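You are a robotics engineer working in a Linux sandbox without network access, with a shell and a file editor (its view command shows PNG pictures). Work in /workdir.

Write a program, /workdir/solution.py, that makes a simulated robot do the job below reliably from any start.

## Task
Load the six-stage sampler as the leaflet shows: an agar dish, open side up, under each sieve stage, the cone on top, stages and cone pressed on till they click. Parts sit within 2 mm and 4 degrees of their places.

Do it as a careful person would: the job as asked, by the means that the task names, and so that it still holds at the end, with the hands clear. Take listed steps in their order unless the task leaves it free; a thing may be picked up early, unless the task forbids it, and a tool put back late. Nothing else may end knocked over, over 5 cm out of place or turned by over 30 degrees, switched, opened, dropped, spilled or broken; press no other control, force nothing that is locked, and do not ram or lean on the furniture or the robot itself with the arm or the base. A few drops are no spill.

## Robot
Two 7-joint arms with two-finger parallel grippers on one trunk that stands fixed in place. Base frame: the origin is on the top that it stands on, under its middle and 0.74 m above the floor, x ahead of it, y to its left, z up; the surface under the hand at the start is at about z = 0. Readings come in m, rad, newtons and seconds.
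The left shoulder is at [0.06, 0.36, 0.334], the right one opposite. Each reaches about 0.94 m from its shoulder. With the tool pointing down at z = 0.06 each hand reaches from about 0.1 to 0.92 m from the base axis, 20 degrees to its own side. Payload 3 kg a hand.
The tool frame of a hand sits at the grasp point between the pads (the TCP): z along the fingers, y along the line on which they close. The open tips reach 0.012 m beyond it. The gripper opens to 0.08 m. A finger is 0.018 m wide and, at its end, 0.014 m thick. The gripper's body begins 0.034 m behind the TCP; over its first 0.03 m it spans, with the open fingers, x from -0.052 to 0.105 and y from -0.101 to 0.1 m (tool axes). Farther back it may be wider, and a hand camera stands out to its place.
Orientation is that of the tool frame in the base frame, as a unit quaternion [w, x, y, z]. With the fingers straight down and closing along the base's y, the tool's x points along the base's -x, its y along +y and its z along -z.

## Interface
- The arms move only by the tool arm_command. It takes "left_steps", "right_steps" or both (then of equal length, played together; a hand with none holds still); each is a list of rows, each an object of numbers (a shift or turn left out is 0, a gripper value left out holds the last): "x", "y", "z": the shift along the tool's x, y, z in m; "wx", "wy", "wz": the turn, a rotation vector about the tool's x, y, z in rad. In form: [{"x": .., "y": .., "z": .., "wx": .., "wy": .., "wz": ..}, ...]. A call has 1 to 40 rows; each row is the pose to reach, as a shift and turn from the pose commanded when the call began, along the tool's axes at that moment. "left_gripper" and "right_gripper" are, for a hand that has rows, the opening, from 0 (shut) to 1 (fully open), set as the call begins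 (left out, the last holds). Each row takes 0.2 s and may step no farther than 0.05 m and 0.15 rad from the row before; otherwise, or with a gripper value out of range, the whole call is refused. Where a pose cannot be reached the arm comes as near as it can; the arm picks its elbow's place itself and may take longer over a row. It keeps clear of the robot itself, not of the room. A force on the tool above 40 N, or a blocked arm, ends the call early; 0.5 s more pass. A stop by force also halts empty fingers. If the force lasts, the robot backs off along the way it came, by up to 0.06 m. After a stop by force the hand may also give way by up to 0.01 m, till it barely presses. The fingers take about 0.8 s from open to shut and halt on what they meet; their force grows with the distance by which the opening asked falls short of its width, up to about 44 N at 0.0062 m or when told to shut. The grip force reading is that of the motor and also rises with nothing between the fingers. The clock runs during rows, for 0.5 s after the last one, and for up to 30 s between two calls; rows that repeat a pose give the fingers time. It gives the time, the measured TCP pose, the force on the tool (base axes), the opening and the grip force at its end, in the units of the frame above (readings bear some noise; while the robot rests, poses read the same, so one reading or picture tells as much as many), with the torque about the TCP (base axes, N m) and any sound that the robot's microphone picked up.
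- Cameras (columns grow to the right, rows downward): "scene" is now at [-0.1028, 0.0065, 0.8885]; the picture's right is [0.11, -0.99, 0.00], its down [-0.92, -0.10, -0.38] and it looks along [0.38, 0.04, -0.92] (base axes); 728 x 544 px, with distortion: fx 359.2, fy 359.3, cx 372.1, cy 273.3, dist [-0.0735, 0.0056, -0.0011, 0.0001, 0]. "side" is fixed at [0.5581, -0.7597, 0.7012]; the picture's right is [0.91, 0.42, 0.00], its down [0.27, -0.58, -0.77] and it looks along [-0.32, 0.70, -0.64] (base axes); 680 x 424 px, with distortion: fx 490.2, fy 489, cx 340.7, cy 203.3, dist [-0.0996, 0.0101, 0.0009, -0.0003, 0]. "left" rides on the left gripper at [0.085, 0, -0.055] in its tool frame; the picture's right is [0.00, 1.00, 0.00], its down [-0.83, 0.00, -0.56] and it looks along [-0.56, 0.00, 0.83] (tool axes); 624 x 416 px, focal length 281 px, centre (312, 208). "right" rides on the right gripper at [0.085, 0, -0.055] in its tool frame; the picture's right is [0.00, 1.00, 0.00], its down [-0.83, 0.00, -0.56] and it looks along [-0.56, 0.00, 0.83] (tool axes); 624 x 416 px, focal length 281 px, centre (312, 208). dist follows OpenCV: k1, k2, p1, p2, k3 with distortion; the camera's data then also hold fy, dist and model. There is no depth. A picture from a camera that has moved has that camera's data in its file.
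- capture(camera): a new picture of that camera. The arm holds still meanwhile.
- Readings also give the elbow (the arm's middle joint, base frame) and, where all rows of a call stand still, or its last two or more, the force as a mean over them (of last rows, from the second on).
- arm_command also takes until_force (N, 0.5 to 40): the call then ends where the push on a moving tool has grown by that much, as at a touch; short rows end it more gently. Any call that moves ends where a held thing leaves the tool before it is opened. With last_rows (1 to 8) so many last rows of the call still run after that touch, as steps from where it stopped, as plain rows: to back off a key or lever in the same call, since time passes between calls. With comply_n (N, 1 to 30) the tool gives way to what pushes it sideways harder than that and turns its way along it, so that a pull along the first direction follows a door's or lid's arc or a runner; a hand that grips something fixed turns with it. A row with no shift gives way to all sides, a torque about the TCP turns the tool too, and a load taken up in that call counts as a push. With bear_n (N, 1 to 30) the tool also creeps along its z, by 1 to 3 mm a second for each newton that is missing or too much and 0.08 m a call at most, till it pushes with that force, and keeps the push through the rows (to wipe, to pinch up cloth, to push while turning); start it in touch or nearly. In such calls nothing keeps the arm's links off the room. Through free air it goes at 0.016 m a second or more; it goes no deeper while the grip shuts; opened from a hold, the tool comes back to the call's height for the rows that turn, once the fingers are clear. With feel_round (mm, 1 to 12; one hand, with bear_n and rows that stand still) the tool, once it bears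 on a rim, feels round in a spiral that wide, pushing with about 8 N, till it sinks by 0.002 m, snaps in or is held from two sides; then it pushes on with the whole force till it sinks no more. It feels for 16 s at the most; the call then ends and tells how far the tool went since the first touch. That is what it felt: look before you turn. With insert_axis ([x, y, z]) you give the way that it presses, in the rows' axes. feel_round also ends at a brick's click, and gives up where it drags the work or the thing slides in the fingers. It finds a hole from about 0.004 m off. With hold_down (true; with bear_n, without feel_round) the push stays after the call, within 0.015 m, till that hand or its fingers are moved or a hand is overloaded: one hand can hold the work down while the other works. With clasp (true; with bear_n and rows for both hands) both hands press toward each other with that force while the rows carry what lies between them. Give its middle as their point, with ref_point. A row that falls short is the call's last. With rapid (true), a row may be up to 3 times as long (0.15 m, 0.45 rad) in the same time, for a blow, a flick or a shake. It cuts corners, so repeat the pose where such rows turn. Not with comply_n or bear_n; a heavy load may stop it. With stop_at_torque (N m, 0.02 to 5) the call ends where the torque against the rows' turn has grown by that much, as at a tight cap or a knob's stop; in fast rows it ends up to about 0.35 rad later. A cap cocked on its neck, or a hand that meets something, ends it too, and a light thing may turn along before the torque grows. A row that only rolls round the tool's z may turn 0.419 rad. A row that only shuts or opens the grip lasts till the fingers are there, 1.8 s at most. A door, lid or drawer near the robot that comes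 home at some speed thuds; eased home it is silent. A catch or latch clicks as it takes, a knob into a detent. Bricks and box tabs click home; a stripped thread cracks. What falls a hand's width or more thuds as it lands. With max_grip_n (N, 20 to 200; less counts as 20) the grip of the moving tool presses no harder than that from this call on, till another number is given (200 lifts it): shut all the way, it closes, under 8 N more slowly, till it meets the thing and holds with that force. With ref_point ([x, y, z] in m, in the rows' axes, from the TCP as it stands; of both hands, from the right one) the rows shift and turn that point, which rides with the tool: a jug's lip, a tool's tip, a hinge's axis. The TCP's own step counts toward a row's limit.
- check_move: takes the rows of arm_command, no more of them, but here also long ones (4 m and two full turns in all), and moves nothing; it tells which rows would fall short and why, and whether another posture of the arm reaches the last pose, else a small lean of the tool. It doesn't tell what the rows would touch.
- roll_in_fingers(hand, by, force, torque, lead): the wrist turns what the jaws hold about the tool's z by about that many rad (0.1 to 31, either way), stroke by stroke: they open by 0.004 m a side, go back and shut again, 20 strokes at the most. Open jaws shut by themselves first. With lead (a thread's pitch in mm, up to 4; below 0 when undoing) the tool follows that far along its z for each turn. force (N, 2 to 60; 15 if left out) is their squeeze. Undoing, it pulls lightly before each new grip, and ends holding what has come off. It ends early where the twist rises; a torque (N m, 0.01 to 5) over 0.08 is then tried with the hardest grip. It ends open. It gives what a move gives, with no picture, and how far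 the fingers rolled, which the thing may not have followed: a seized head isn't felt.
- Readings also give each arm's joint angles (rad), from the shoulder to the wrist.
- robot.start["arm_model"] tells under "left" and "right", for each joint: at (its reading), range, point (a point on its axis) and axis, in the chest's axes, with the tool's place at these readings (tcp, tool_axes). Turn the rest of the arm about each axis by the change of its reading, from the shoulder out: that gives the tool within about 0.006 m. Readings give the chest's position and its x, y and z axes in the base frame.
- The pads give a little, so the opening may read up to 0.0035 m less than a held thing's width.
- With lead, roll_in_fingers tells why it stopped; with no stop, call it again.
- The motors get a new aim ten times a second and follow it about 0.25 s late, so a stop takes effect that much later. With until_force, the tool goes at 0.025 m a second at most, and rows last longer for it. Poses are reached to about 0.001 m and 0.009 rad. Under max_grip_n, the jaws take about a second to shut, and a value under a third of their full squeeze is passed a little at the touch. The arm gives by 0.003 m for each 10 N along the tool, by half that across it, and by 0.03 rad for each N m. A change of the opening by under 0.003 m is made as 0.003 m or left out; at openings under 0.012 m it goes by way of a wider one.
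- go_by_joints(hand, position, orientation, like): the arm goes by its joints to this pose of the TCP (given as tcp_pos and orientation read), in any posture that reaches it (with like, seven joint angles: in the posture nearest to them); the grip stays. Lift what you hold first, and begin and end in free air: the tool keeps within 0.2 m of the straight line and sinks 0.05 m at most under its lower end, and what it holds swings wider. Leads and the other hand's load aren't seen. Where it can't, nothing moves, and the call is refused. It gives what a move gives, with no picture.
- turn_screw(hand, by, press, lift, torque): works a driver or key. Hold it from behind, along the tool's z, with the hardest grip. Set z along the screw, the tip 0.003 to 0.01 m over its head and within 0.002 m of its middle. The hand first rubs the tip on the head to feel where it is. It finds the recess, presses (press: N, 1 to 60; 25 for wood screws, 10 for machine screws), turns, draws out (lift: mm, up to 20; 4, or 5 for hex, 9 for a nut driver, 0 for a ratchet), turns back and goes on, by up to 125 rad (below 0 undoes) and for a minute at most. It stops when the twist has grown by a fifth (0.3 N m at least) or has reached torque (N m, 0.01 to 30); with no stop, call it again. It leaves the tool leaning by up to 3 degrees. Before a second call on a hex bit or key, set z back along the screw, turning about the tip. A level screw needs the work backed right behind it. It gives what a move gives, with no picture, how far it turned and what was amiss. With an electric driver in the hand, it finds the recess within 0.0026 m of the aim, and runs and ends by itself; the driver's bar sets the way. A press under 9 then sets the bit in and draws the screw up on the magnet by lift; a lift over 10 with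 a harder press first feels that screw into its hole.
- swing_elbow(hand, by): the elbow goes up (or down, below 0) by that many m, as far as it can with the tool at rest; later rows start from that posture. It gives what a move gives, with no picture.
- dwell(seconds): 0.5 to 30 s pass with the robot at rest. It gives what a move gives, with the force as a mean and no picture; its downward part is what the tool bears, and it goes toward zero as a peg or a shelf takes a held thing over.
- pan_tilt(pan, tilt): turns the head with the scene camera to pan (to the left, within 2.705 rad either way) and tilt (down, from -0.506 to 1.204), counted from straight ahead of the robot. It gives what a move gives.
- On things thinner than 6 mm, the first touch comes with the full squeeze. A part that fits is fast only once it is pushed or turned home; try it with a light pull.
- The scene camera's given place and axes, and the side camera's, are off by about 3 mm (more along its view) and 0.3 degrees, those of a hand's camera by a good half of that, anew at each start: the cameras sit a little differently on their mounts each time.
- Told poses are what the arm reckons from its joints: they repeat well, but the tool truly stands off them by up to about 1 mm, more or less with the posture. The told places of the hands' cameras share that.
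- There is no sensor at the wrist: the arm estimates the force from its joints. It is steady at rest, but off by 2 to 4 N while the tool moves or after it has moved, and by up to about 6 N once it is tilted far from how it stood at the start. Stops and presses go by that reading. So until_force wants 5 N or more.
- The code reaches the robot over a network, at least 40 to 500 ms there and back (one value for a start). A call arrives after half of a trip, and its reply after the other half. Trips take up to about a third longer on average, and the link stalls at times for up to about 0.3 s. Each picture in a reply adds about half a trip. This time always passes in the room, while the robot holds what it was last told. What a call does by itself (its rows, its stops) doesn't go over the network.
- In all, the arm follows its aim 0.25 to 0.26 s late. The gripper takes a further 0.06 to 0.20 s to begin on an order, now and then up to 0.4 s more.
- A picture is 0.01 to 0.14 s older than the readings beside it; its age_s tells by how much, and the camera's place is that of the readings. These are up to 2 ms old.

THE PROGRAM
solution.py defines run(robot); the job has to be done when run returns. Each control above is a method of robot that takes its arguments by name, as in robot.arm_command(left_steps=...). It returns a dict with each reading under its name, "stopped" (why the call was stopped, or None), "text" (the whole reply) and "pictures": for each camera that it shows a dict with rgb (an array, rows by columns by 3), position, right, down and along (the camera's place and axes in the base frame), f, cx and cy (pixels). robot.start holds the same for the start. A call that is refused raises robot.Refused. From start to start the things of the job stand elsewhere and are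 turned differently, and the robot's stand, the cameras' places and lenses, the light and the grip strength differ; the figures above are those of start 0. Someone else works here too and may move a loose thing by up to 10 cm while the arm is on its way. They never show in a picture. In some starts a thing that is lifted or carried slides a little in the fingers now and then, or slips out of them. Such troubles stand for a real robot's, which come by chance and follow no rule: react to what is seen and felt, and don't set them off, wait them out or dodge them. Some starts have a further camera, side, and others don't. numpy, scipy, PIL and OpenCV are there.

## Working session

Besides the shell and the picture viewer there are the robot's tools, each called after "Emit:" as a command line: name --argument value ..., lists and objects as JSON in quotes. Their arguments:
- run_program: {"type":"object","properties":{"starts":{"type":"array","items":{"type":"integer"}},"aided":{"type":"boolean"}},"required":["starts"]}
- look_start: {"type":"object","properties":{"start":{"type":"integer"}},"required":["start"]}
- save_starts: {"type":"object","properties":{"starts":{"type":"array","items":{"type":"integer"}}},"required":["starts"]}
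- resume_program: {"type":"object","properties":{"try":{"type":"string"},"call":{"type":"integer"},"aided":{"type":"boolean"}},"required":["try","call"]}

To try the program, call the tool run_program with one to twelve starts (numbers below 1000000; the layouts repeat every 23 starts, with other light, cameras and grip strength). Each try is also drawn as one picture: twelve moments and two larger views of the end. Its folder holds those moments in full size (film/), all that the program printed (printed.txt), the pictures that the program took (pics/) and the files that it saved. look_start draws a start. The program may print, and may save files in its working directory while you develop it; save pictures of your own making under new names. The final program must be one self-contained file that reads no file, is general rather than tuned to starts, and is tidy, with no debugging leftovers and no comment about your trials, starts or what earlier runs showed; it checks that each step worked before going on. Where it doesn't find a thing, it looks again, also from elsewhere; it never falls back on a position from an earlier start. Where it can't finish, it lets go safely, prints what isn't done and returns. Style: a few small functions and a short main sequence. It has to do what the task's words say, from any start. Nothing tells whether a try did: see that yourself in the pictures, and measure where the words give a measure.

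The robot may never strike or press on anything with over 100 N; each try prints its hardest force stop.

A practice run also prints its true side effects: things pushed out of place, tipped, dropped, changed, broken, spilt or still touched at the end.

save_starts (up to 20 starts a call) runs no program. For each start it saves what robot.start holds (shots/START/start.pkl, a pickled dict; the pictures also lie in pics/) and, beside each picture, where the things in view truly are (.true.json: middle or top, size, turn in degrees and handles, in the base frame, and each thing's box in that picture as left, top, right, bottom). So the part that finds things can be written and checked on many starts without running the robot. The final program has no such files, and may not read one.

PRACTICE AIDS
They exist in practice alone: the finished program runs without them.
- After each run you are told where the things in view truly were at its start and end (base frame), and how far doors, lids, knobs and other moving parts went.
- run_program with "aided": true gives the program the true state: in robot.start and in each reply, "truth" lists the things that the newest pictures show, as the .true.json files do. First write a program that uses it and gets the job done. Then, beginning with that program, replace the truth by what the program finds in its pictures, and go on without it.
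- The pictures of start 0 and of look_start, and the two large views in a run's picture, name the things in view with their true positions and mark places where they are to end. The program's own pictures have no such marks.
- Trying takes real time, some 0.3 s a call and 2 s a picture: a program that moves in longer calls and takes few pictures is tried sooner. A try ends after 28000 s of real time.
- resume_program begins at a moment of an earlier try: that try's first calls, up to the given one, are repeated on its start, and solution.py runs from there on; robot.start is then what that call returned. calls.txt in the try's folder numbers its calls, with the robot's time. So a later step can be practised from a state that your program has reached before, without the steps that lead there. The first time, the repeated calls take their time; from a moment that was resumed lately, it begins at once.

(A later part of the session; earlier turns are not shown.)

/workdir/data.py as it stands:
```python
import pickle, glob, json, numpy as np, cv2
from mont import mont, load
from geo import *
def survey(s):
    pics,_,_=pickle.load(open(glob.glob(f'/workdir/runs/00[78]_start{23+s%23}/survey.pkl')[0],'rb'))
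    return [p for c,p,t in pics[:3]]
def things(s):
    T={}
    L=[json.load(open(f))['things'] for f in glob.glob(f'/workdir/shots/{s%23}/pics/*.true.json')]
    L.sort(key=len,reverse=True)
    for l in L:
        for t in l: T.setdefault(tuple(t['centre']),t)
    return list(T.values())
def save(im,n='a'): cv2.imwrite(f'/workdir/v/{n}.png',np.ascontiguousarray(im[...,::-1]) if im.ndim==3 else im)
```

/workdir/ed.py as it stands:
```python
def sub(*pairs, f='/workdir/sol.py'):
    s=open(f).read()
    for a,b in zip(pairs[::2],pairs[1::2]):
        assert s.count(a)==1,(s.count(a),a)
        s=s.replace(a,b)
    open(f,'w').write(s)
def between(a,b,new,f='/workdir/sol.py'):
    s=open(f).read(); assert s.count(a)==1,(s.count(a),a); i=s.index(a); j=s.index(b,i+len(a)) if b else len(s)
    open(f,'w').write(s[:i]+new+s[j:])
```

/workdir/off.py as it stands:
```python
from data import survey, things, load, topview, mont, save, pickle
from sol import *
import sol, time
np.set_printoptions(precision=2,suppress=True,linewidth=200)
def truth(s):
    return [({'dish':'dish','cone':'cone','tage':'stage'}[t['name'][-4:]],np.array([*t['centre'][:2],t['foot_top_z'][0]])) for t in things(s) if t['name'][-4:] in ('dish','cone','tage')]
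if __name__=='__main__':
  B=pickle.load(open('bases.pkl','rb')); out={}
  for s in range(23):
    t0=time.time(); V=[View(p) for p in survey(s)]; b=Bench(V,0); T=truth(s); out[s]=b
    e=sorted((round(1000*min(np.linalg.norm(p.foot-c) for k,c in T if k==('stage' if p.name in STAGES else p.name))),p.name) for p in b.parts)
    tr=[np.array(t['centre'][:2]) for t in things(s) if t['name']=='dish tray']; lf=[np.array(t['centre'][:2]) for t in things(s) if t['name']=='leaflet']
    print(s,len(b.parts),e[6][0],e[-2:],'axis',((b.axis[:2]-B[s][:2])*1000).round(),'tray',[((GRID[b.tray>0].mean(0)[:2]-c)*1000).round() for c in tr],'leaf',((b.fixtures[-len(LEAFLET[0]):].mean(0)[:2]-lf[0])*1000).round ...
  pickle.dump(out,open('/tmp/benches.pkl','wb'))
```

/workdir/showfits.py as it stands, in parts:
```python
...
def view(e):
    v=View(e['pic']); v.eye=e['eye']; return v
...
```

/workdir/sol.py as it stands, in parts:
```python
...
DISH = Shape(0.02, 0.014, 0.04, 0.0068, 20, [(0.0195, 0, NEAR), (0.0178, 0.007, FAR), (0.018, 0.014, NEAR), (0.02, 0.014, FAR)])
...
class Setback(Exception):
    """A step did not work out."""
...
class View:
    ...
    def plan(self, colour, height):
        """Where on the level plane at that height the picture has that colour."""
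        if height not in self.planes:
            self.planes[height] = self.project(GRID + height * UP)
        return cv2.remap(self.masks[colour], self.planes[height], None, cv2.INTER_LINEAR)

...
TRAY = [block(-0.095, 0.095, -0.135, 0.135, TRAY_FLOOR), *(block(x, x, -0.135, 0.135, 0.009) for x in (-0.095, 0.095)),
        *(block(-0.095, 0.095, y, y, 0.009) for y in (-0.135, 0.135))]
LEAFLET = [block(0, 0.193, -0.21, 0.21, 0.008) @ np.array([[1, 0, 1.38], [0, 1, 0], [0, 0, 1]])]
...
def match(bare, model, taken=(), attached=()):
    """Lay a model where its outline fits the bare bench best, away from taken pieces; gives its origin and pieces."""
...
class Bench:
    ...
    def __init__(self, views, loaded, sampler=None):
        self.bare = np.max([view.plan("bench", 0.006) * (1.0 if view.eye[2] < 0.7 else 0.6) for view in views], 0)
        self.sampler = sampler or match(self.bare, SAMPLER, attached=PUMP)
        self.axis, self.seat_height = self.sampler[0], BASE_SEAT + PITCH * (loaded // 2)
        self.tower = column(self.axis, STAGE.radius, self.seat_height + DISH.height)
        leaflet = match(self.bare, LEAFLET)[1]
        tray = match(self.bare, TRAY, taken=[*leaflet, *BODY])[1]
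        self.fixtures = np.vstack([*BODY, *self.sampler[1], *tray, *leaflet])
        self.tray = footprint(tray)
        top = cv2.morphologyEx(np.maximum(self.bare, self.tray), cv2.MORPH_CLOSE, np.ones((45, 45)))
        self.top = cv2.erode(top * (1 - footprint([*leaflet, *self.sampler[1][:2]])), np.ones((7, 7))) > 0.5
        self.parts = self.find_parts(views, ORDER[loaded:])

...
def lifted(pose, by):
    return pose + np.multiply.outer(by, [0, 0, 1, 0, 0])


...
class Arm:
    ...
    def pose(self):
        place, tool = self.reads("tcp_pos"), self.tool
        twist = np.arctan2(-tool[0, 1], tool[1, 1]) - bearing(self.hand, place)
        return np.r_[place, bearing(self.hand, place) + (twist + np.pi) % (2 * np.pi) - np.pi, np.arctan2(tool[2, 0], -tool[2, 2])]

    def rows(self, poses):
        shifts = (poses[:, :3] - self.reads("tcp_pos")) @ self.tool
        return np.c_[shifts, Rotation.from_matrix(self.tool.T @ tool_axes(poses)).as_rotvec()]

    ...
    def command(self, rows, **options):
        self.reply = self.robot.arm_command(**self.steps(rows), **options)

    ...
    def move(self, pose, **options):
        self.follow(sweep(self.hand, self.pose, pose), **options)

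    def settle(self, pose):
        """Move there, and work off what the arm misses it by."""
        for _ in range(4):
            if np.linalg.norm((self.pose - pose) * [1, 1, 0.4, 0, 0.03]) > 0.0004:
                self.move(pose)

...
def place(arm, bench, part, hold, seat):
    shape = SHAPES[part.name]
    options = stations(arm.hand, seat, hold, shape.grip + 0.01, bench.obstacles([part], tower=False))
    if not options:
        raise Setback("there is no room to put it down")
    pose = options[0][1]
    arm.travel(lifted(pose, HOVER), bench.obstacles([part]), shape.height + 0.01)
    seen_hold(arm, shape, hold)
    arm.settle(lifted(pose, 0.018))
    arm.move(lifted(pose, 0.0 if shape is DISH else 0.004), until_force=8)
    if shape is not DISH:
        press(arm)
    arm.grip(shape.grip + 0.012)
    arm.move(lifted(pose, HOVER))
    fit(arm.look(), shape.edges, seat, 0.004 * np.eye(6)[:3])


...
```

View /workdir/v/a.png

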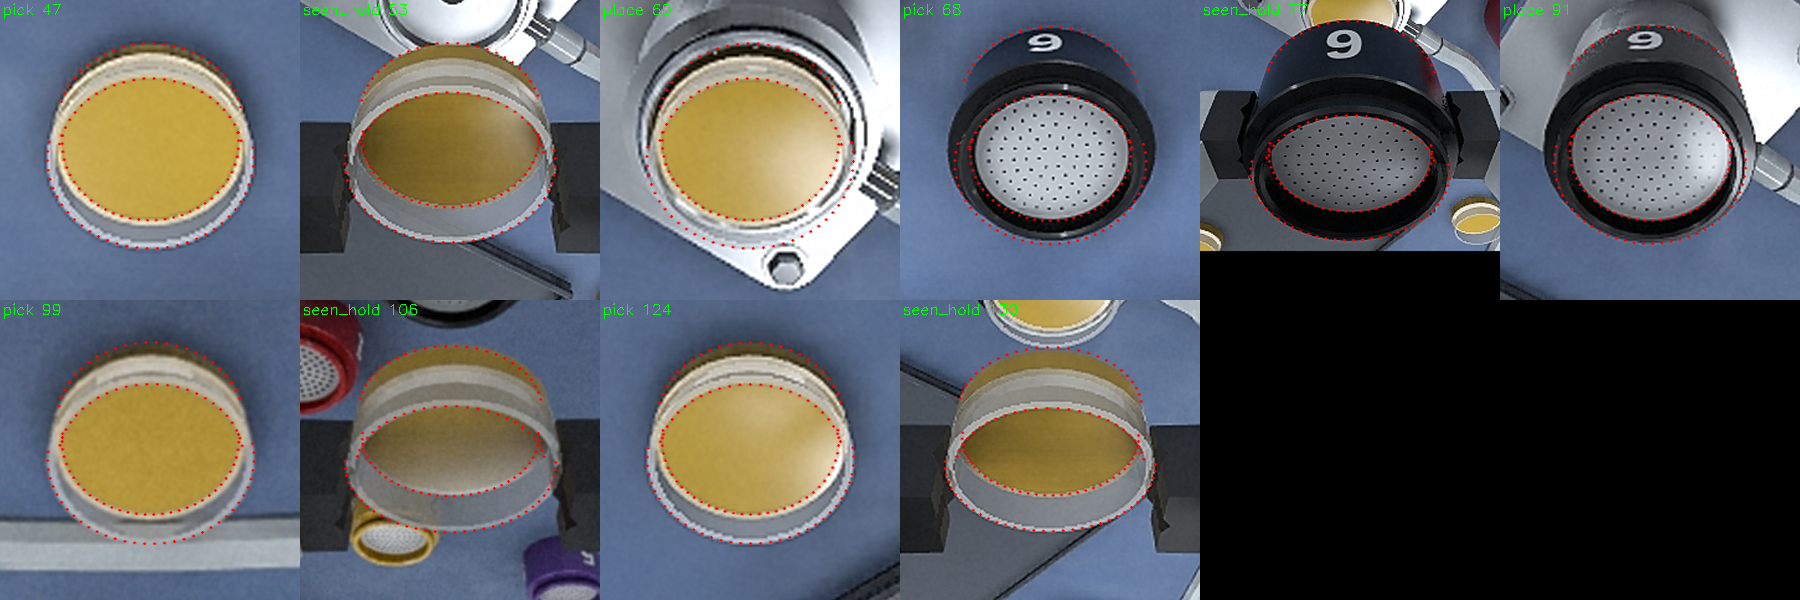

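```bash
cd /workdir && python - <<'E'
from ed import *
sub('''        self.bare = np.max([view.plan("bench", 0.006) * (1.0 if view.eye[2] < 0.7 else 0.6) for view in views], 0)
        self.sampler = sampler or match(self.bare,''','''        plans = [view.plan("bench", 0.006) for view in views]
        self.bare = np.max(plans, 0)
        bare = np.float32(np.average(plans, 0, [view.eye[2] ** -2 for view in views]))
        self.sampler = sampler or match(bare,''','match(self.bare, LEAFLET)','match(bare, LEAFLET)','match(self.bare, TRAY','match(bare, TRAY',
'''    def settle(self, pose):''','''    def lower(self, pose):
        """Go down to the pose or to the first touch; gives the height that is left."""
        self.command(self.rows(np.linspace(self.pose, pose, 8)[1:]), until_force=7)
        return self.pose[2] - pose[2]

    def settle(self, pose):''',
'''    arm.move(lifted(pose, 0.0 if shape is DISH else 0.004), until_force=8)
''','''    if arm.lower(lifted(pose, 0.0 if shape is DISH else 0.004)) > 0.0025:
        raise Setback("it caught on the rim")
''')
E
python off.py | cut -c1-130 | awk '{printf "%s | ", $0} NR%2==0{print ""}' | sed 's/array//g; s/  */ /g' | sed -n '9,11p'; cat sol.py dbg.py > solution.py
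cat >> dbg.py <<'E'
import builtins as _b, io as _io
_OUT = _io.StringIO()
def print(*a): _b.print(*a, file=_OUT)
_run2 = run
def run(robot):
    try: _run2(robot)
    finally:
        t = _OUT.getvalue(); open('log.txt', 'w').write(t)
        _b.print('\n'.join(l[:150] for l in t.splitlines() if not l.startswith(('  ', 'plan_grasp', 'calibrate', '!!')))[-700:])
E
cat sol.py dbg.py > solution.py
```

```text
16 13 2 [(3, 'green'), (4, 'dish')] axis [-2. -1.] tray [([-1., 1.])] leaf [-3. -2.] 4.9 | 17 13 3 [(4, 'green'), (11, 'dish')] axis [-8. -2.] tray [([-1., -0.])] leaf [-0. -1.] 5.0 | 
18 13 2 [(3, 'yellow'), (9, 'dish')] axis [-3. -4.] tray [([4., 1.])] leaf [ 2. -1.] 5.2 | 19 13 2 [(4, 'black'), (4, 'cone')] axis [-7. 0.] tray [] leaf [-2. -2.] 4.9 | 
20 13 3 [(5, 'dish'), (6, 'red')] axis [-1. -1.] tray [([-3., 0.])] leaf [-2. -3.] 4.8 | 21 13 4 [(5, 'red'), (7, 'purple')] axis [-3. -6.] tray [([0., 3.])] leaf [-4. 6.] 4.6 | 
```

Emit:
run_program --starts '[9,2,11,15,18,6]' --aided true

```text
start 9: the program ran to its end; ended at 152 s after 92 calls; force stops 0; side effects: none; picture: runs/011_start9/film.png
truly, at the start (base frame, m): small agar dish middle [0.271, -0.418, 0.007], turned -174.0 degrees; small agar dish middle [0.478, 0.092, 0.007], turned -148.0 degrees; small agar dish middle [0.467, -0.063, 0.007], turned -164.0 degrees; small agar dish middle [0.189, -0.169, 0.007], turned 139.0 degrees; small agar dish middle [0.293, -0.212, 0.011], turned -18.0 degrees; small agar dish middle [0.148, -0.27, 0.007], turned 164.0 degrees; sieve stage middle [0.428, 0.314, 0.015], turned 172.0 degrees; sieve stage middle [0.328, 0.346, 0.015], turned 67.0 degrees; sieve stage middle [0.506, 0.414, 0.015], turned -88.0 degrees; sieve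 stage middle [0.215, 0.308, 0.015], turned -175.0 degrees; sieve stage middle [0.397, 0.233, 0.015], turned -86.0 degrees; sieve stage middle [0.367, 0.094, 0.015], turned 128.0 degrees; inlet cone middle [0.166, 0.206, 0.026], turned 93.0 degrees; leaflet middle [0.633, 0.143, 0.133], turned -90.0 degrees
truly, at the end (base frame, m): small agar dish middle [0.271, -0.418, 0.007], turned -174.0 degrees; small agar dish middle [0.479, 0.085, 0.007], turned -148.0 degrees; small agar dish middle [0.467, -0.063, 0.007], turned -164.0 degrees; small agar dish middle [0.189, -0.169, 0.007], turned 139.0 degrees; small agar dish middle [0.293, -0.212, 0.011], turned -18.0 degrees; small agar dish middle [0.148, -0.27, 0.007], turned 164.0 degrees; sieve stage middle [0.428, 0.314, 0.015], turned 172.0 degrees; sieve stage middle [0.328, 0.346, 0.015], turned 67.0 degrees; sieve stage middle [0.506, 0.414, 0.015], turned -88.0 degrees; sieve stage middle [0.215, 0.308, 0.015], turned -175.0 degrees; sieve stage middle [0.397, 0.233, 0.015], turned -86.0 degrees; sieve stage middle [0.367, 0.094, 0.015], turned 128.0 degrees; inlet cone middle [0.166, 0.206, 0.026], turned 93.0 degrees; dish tray middle [0.333, -0.204, 0.005], turned -91.0 degrees
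SETBACK there is no room to put it down
SETBACK there is no room to put it down
SETBACK there is no room to put it down

start 2: the program crashed; ended at 62 s after 32 calls; force stops 0; side effects: none; picture: runs/011_start2/film.png
truly, at the start (base frame, m): small agar dish middle [0.101, 0.149, 0.007], turned 157.0 degrees; small agar dish middle [0.386, -0.173, 0.011], turned -48.0 degrees; small agar dish middle [0.308, -0.028, 0.011], turned 156.0 degrees; small agar dish middle [0.316, 0.288, 0.007], turned 159.0 degrees; small agar dish middle [0.424, 0.199, 0.007], turned 163.0 degrees; small agar dish middle [0.125, 0.073, 0.007], turned -37.0 degrees; sieve stage middle [0.259, 0.453, 0.015], turned 29.0 degrees; sieve stage middle [0.128, 0.249, 0.015], turned 98.0 degrees; sieve stage middle [0.222, 0.574, 0.015], turned 114.0 degrees; sieve stage middle [0.376, 0.442, 0.015], turned 131.0 degrees; sieve stage middle [0.34, 0.576, 0.015], turned -73.0 degrees; sieve stage middle [0.213, 0.363, 0.015], turned -96.0 degrees; inlet cone middle [0.428, 0.314, 0.026], turned -96.0 degrees; leaflet middle [0.588, 0.346, 0.133], turned -82.0 degrees
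truly, at the end (base frame, m): small agar dish middle [0.101, 0.149, 0.007], turned 157.0 degrees; small agar dish middle [0.386, -0.173, 0.011], turned -48.0 degrees; small agar dish middle [0.308, -0.028, 0.011], turned 156.0 degrees; small agar dish middle [0.316, 0.288, 0.007], turned 159.0 degrees; small agar dish middle [0.424, 0.199, 0.007], turned 163.0 degrees; small agar dish middle [0.125, 0.073, 0.007], turned -37.0 degrees; sieve stage middle [0.259, 0.453, 0.015], turned 29.0 degrees; sieve stage middle [0.128, 0.249, 0.015], turned 98.0 degrees; sieve stage middle [0.222, 0.574, 0.015], turned 114.0 degrees; sieve stage middle [0.376, 0.442, 0.015], turned 131.0 degrees; sieve stage middle [0.34, 0.576, 0.015], turned -73.0 degrees; sieve stage middle [0.213, 0.363, 0.015], turned -96.0 degrees; inlet cone middle [0.428, 0.314, 0.026], turned -96.0 degrees; dish tray middle [0.346, -0.095, 0.005], turned -83.0 degrees; leaflet middle [0.588, 0.346, 0.133], turned -82.0 degrees

Traceback (most recent call last):
  File "solution.py", line 644, in run
    try: _run2(robot)
         ~~~~~^^^^^^^
  File "solution.py", line 637, in run
    try: _run(_Spy(robot))
         ~~~~^^^^^^^^^^^^^
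  File "solution.py", line 564, in run
    calibrate(arm, bench)
    ~~~~~~~~~^^^^^^^^^^^^
  File "solution.py", line 628, in g
    try: r = f(*a, **k)
             ~^^^^^^^^^
  File "solution.py", line 460, in calibrate
    arm.travel(pose, obstacles)
    ~~~~~~~~~~^^^^^^^^^^^^^^^^^
  File "solution.py", line 429, in travel
    self.follow(way)
    ~~~~~~~~~~~^^^^^
  File "solution.py", line 405, in follow
    self.command(self.rows(poses[first:first + 24]), **options)
    ~~~~~~~~~~~~^^^^^^^^^^^^^^^^^^^^^^^^^^^^^^^^^^^^^^^^^^^^^^^
  File "solution.py", line 397, in command
    self.reply = self.robot.arm_command(**self.steps(rows), **options)
                 ~~~~~~~~~~~~~~~~~~~~~~^^^^^^^^^^^^^^^^^^^^^^^^^^^^^^^
  File "solution.py", line 615, in g
    rep = f(**a); s.n += 1
Refused: row 1 steps farther than a row can; nothing moved

start 11: the program ran to its end; ended at 423 s after 299 calls; force stops 0; side effects: none; picture: runs/011_start11/film.png
truly, at the start (base frame, m): small agar dish middle [0.403, 0.012, 0.007], turned -148.0 degrees; small agar dish middle [0.117, 0.001, 0.007], turned 45.0 degrees; small agar dish middle [0.499, -0.185, 0.007], turned -73.0 degrees; small agar dish middle [0.331, -0.14, 0.011], turned -86.0 degrees; small agar dish middle [0.379, -0.243, 0.011], turned -91.0 degrees; small agar dish middle [0.417, -0.366, 0.007], turned 159.0 degrees; sieve stage middle [0.468, 0.308, 0.015], turned 91.0 degrees; sieve stage middle [0.37, 0.176, 0.015], turned -63.0 degrees; sieve stage middle [0.379, 0.288, 0.015], turned -85.0 degrees; sieve stage middle [0.47, 0.183, 0.015], turned -170.0 degrees; sieve stage middle [0.201, 0.219, 0.015], turned -122.0 degrees; sieve stage middle [0.183, 0.1, 0.015], turned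 -116.0 degrees; inlet cone middle [0.234, 0.341, 0.026], turned -164.0 degrees; leaflet middle [0.649, 0.168, 0.133], turned -86.0 degrees; dish tray middle [0.361, -0.18, 0.005], turned -93.0 degrees
truly, at the end (base frame, m): small agar dish middle [0.306, 0.078, 0.041], turned 173.0 degrees; small agar dish middle [0.305, 0.079, 0.065], turned 56.0 degrees; small agar dish middle [0.306, 0.079, 0.114], turned -137.0 degrees; small agar dish middle [0.305, 0.078, 0.09], turned -65.0 degrees; small agar dish middle [0.306, 0.079, 0.139], turned -32.0 degrees; small agar dish middle [0.417, -0.366, 0.007], turned 159.0 degrees; sieve stage middle [0.305, 0.079, 0.049], turned 50.0 degrees; sieve stage middle [0.305, 0.078, 0.074], turned -124.0 degrees; sieve stage middle [0.305, 0.078, 0.098], turned -120.0 degrees; sieve stage middle [0.305, 0.078, 0.123], turned 166.0 degrees; sieve stage middle [0.231, 0.284, 0.015], turned 66.0 degrees; sieve stage middle [0.183, 0.1, 0.015], turned -116.0 degrees; inlet cone middle [0.232, 0.348, 0.026], turned -165.0 degrees; dish tray middle [0.361, -0.18, 0.005], turned -93.0 degrees
SETBACK the right arm was stopped: stopped in row 4 (right hand): the held thing left the tool; the commanded pose is now the measured one
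no plan yellow []

start 15: the program ran to its end; ended at 534 s after 383 calls; force stops 0; side effects: none; picture: runs/011_start15/film.png
truly, at the start (base frame, m): small agar dish middle [0.193, -0.19, 0.007], turned 162.0 degrees; small agar dish middle [0.502, -0.055, 0.007], turned -54.0 degrees; small agar dish middle [0.577, 0.005, 0.007], turned -172.0 degrees; small agar dish middle [0.4, -0.037, 0.011], turned -7.0 degrees; small agar dish middle [0.396, -0.323, 0.007], turned -158.0 degrees; small agar dish middle [0.486, -0.213, 0.007], turned -40.0 degrees; sieve stage middle [0.359, 0.36, 0.015], turned -16.0 degrees; sieve stage middle [0.19, 0.014, 0.015], turned 146.0 degrees; sieve stage middle [0.232, 0.323, 0.015], turned -146.0 degrees; sieve stage middle [0.32, 0.223, 0.015], turned -174.0 degrees; sieve stage middle [0.294, 0.447, 0.015], turned -123.0 degrees; sieve stage middle [0.35, 0.051, 0.015], turned 151.0 degrees; inlet cone middle [0.119, 0.135, 0.026], turned -31.0 degrees; leaflet middle [0.602, 0.277, 0.133], turned -85.0 degrees
truly, at the end (base frame, m): small agar dish middle [0.27, 0.104, 0.089], turned -172.0 degrees; small agar dish middle [0.27, 0.104, 0.065], turned -24.0 degrees; small agar dish middle [0.27, 0.104, 0.113], turned -161.0 degrees; small agar dish middle [0.27, 0.104, 0.041], turned -7.0 degrees; small agar dish middle [0.271, 0.103, 0.161], turned -47.0 degrees; small agar dish middle [0.27, 0.103, 0.137], turned 85.0 degrees; sieve stage middle [0.27, 0.103, 0.049], turned -67.0 degrees; sieve stage middle [0.27, 0.103, 0.073], turned -176.0 degrees; sieve stage middle [0.27, 0.103, 0.097], turned -176.0 degrees; sieve stage middle [0.27, 0.104, 0.121], turned 121.0 degrees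; sieve stage middle [0.27, 0.104, 0.145], turned 166.0 degrees; sieve stage middle [0.27, 0.104, 0.169], turned 102.0 degrees; inlet cone middle [0.27, 0.104, 0.204], turned -40.0 degrees

start 18: the program ran to its end; ended at 584 s after 415 calls; force stops 0; side effects: none; picture: runs/011_start18/film.png
truly, at the start (base frame, m): small agar dish middle [0.427, 0.097, 0.007], turned 161.0 degrees; small agar dish middle [0.247, -0.097, 0.011], turned 163.0 degrees; small agar dish middle [0.337, -0.438, 0.007], turned -86.0 degrees; small agar dish middle [0.6, -0.047, 0.007], turned -161.0 degrees; small agar dish middle [0.282, -0.257, 0.011], turned 46.0 degrees; small agar dish middle [0.446, -0.042, 0.007], turned -138.0 degrees; sieve stage middle [0.103, 0.207, 0.015], turned 64.0 degrees; sieve stage middle [0.258, 0.19, 0.015], turned 60.0 degrees; sieve stage middle [0.372, 0.44, 0.015], turned -137.0 degrees; sieve stage middle [0.328, 0.334, 0.015], turned 46.0 degrees; sieve stage middle [0.158, 0.063, 0.015], turned -72.0 degrees; sieve stage middle [0.42, 0.304, 0.015], turned -99.0 degrees; inlet cone middle [0.363, 0.21, 0.026], turned -119.0 degrees; leaflet middle [0.634, 0.232, 0.133], turned -88.0 degrees; dish tray middle [0.312, -0.203, 0.005], turned -87.0 degrees
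truly, at the end (base frame, m): small agar dish middle [0.282, 0.048, 0.065], turned -158.0 degrees; small agar dish middle [0.282, 0.047, 0.041], turned 136.0 degrees; small agar dish middle [0.282, 0.046, 0.162], turned 17.0 degrees; small agar dish middle [0.282, 0.047, 0.138], turned 170.0 degrees; small agar dish middle [0.281, 0.047, 0.113], turned 83.0 degrees; small agar dish middle [0.282, 0.046, 0.089], turned -111.0 degrees; sieve stage middle [0.282, 0.048, 0.049], turned 29.0 degrees; sieve stage middle [0.282, 0.047, 0.073], turned 69.0 degrees; sieve stage middle [0.282, 0.047, 0.097], turned 154.0 degrees; sieve stage middle [0.282, 0.047, 0.122], turned -81.0 degrees; sieve stage middle [0.282, 0.047, 0.146], turned -123.0 degrees; sieve stage middle [0.282, 0.047, 0.171], turned -162.0 degrees; inlet cone middle [0.282, 0.047, 0.206], turned -147.0 degrees
SETBACK it is not where it was seen

start 6: the program ran to its end; ended at 230 s after 122 calls; force stops 0; side effects: none; picture: runs/011_start6/film.png
truly, at the start (base frame, m): small agar dish middle [0.371, 0.016, 0.007], turned 132.0 degrees; small agar dish middle [0.335, -0.22, 0.011], turned -86.0 degrees; small agar dish middle [0.242, -0.131, 0.011], turned -89.0 degrees; small agar dish middle [0.431, -0.152, 0.007], turned 173.0 degrees; small agar dish middle [0.157, 0.012, 0.007], turned -35.0 degrees; small agar dish middle [0.445, -0.263, 0.007], turned -147.0 degrees; sieve stage middle [0.249, 0.525, 0.015], turned 109.0 degrees; sieve stage middle [0.157, 0.261, 0.015], turned 127.0 degrees; sieve stage middle [0.467, 0.408, 0.015], turned 0.0 degrees; sieve stage middle [0.279, 0.244, 0.015], turned -97.0 degrees; sieve stage middle [0.357, 0.519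, 0.015], turned 149.0 degrees; sieve stage middle [0.172, 0.156, 0.015], turned 4.0 degrees; inlet cone middle [0.474, 0.177, 0.026], turned 28.0 degrees; leaflet middle [0.65, 0.236, 0.133], turned -92.0 degrees
truly, at the end (base frame, m): small agar dish middle [0.285, 0.117, 0.041], turned 120.0 degrees; small agar dish middle [0.335, -0.22, 0.011], turned -86.0 degrees; small agar dish middle [0.242, -0.131, 0.011], turned -89.0 degrees; small agar dish middle [0.431, -0.152, 0.007], turned 173.0 degrees; small agar dish middle [0.285, 0.116, 0.065], turned -20.0 degrees; small agar dish middle [0.445, -0.263, 0.007], turned -147.0 degrees; sieve stage middle [0.285, 0.117, 0.049], turned 29.0 degrees; sieve stage middle [0.157, 0.261, 0.015], turned 127.0 degrees; sieve stage middle [0.467, 0.408, 0.015], turned 0.0 degrees; sieve stage middle [0.279, 0.244, 0.015], turned -97.0 degrees; sieve stage middle [0.357, 0.519, 0.015], turned 149.0 degrees; sieve stage middle [0.172, 0.156, 0.015], turned 4.0 degrees; inlet cone middle [0.474, 0.177, 0.026], turned 28.0 degrees
no plan purple [Part(name='purple', foot=array([0.16, 0.26, 0.  ]))]
```

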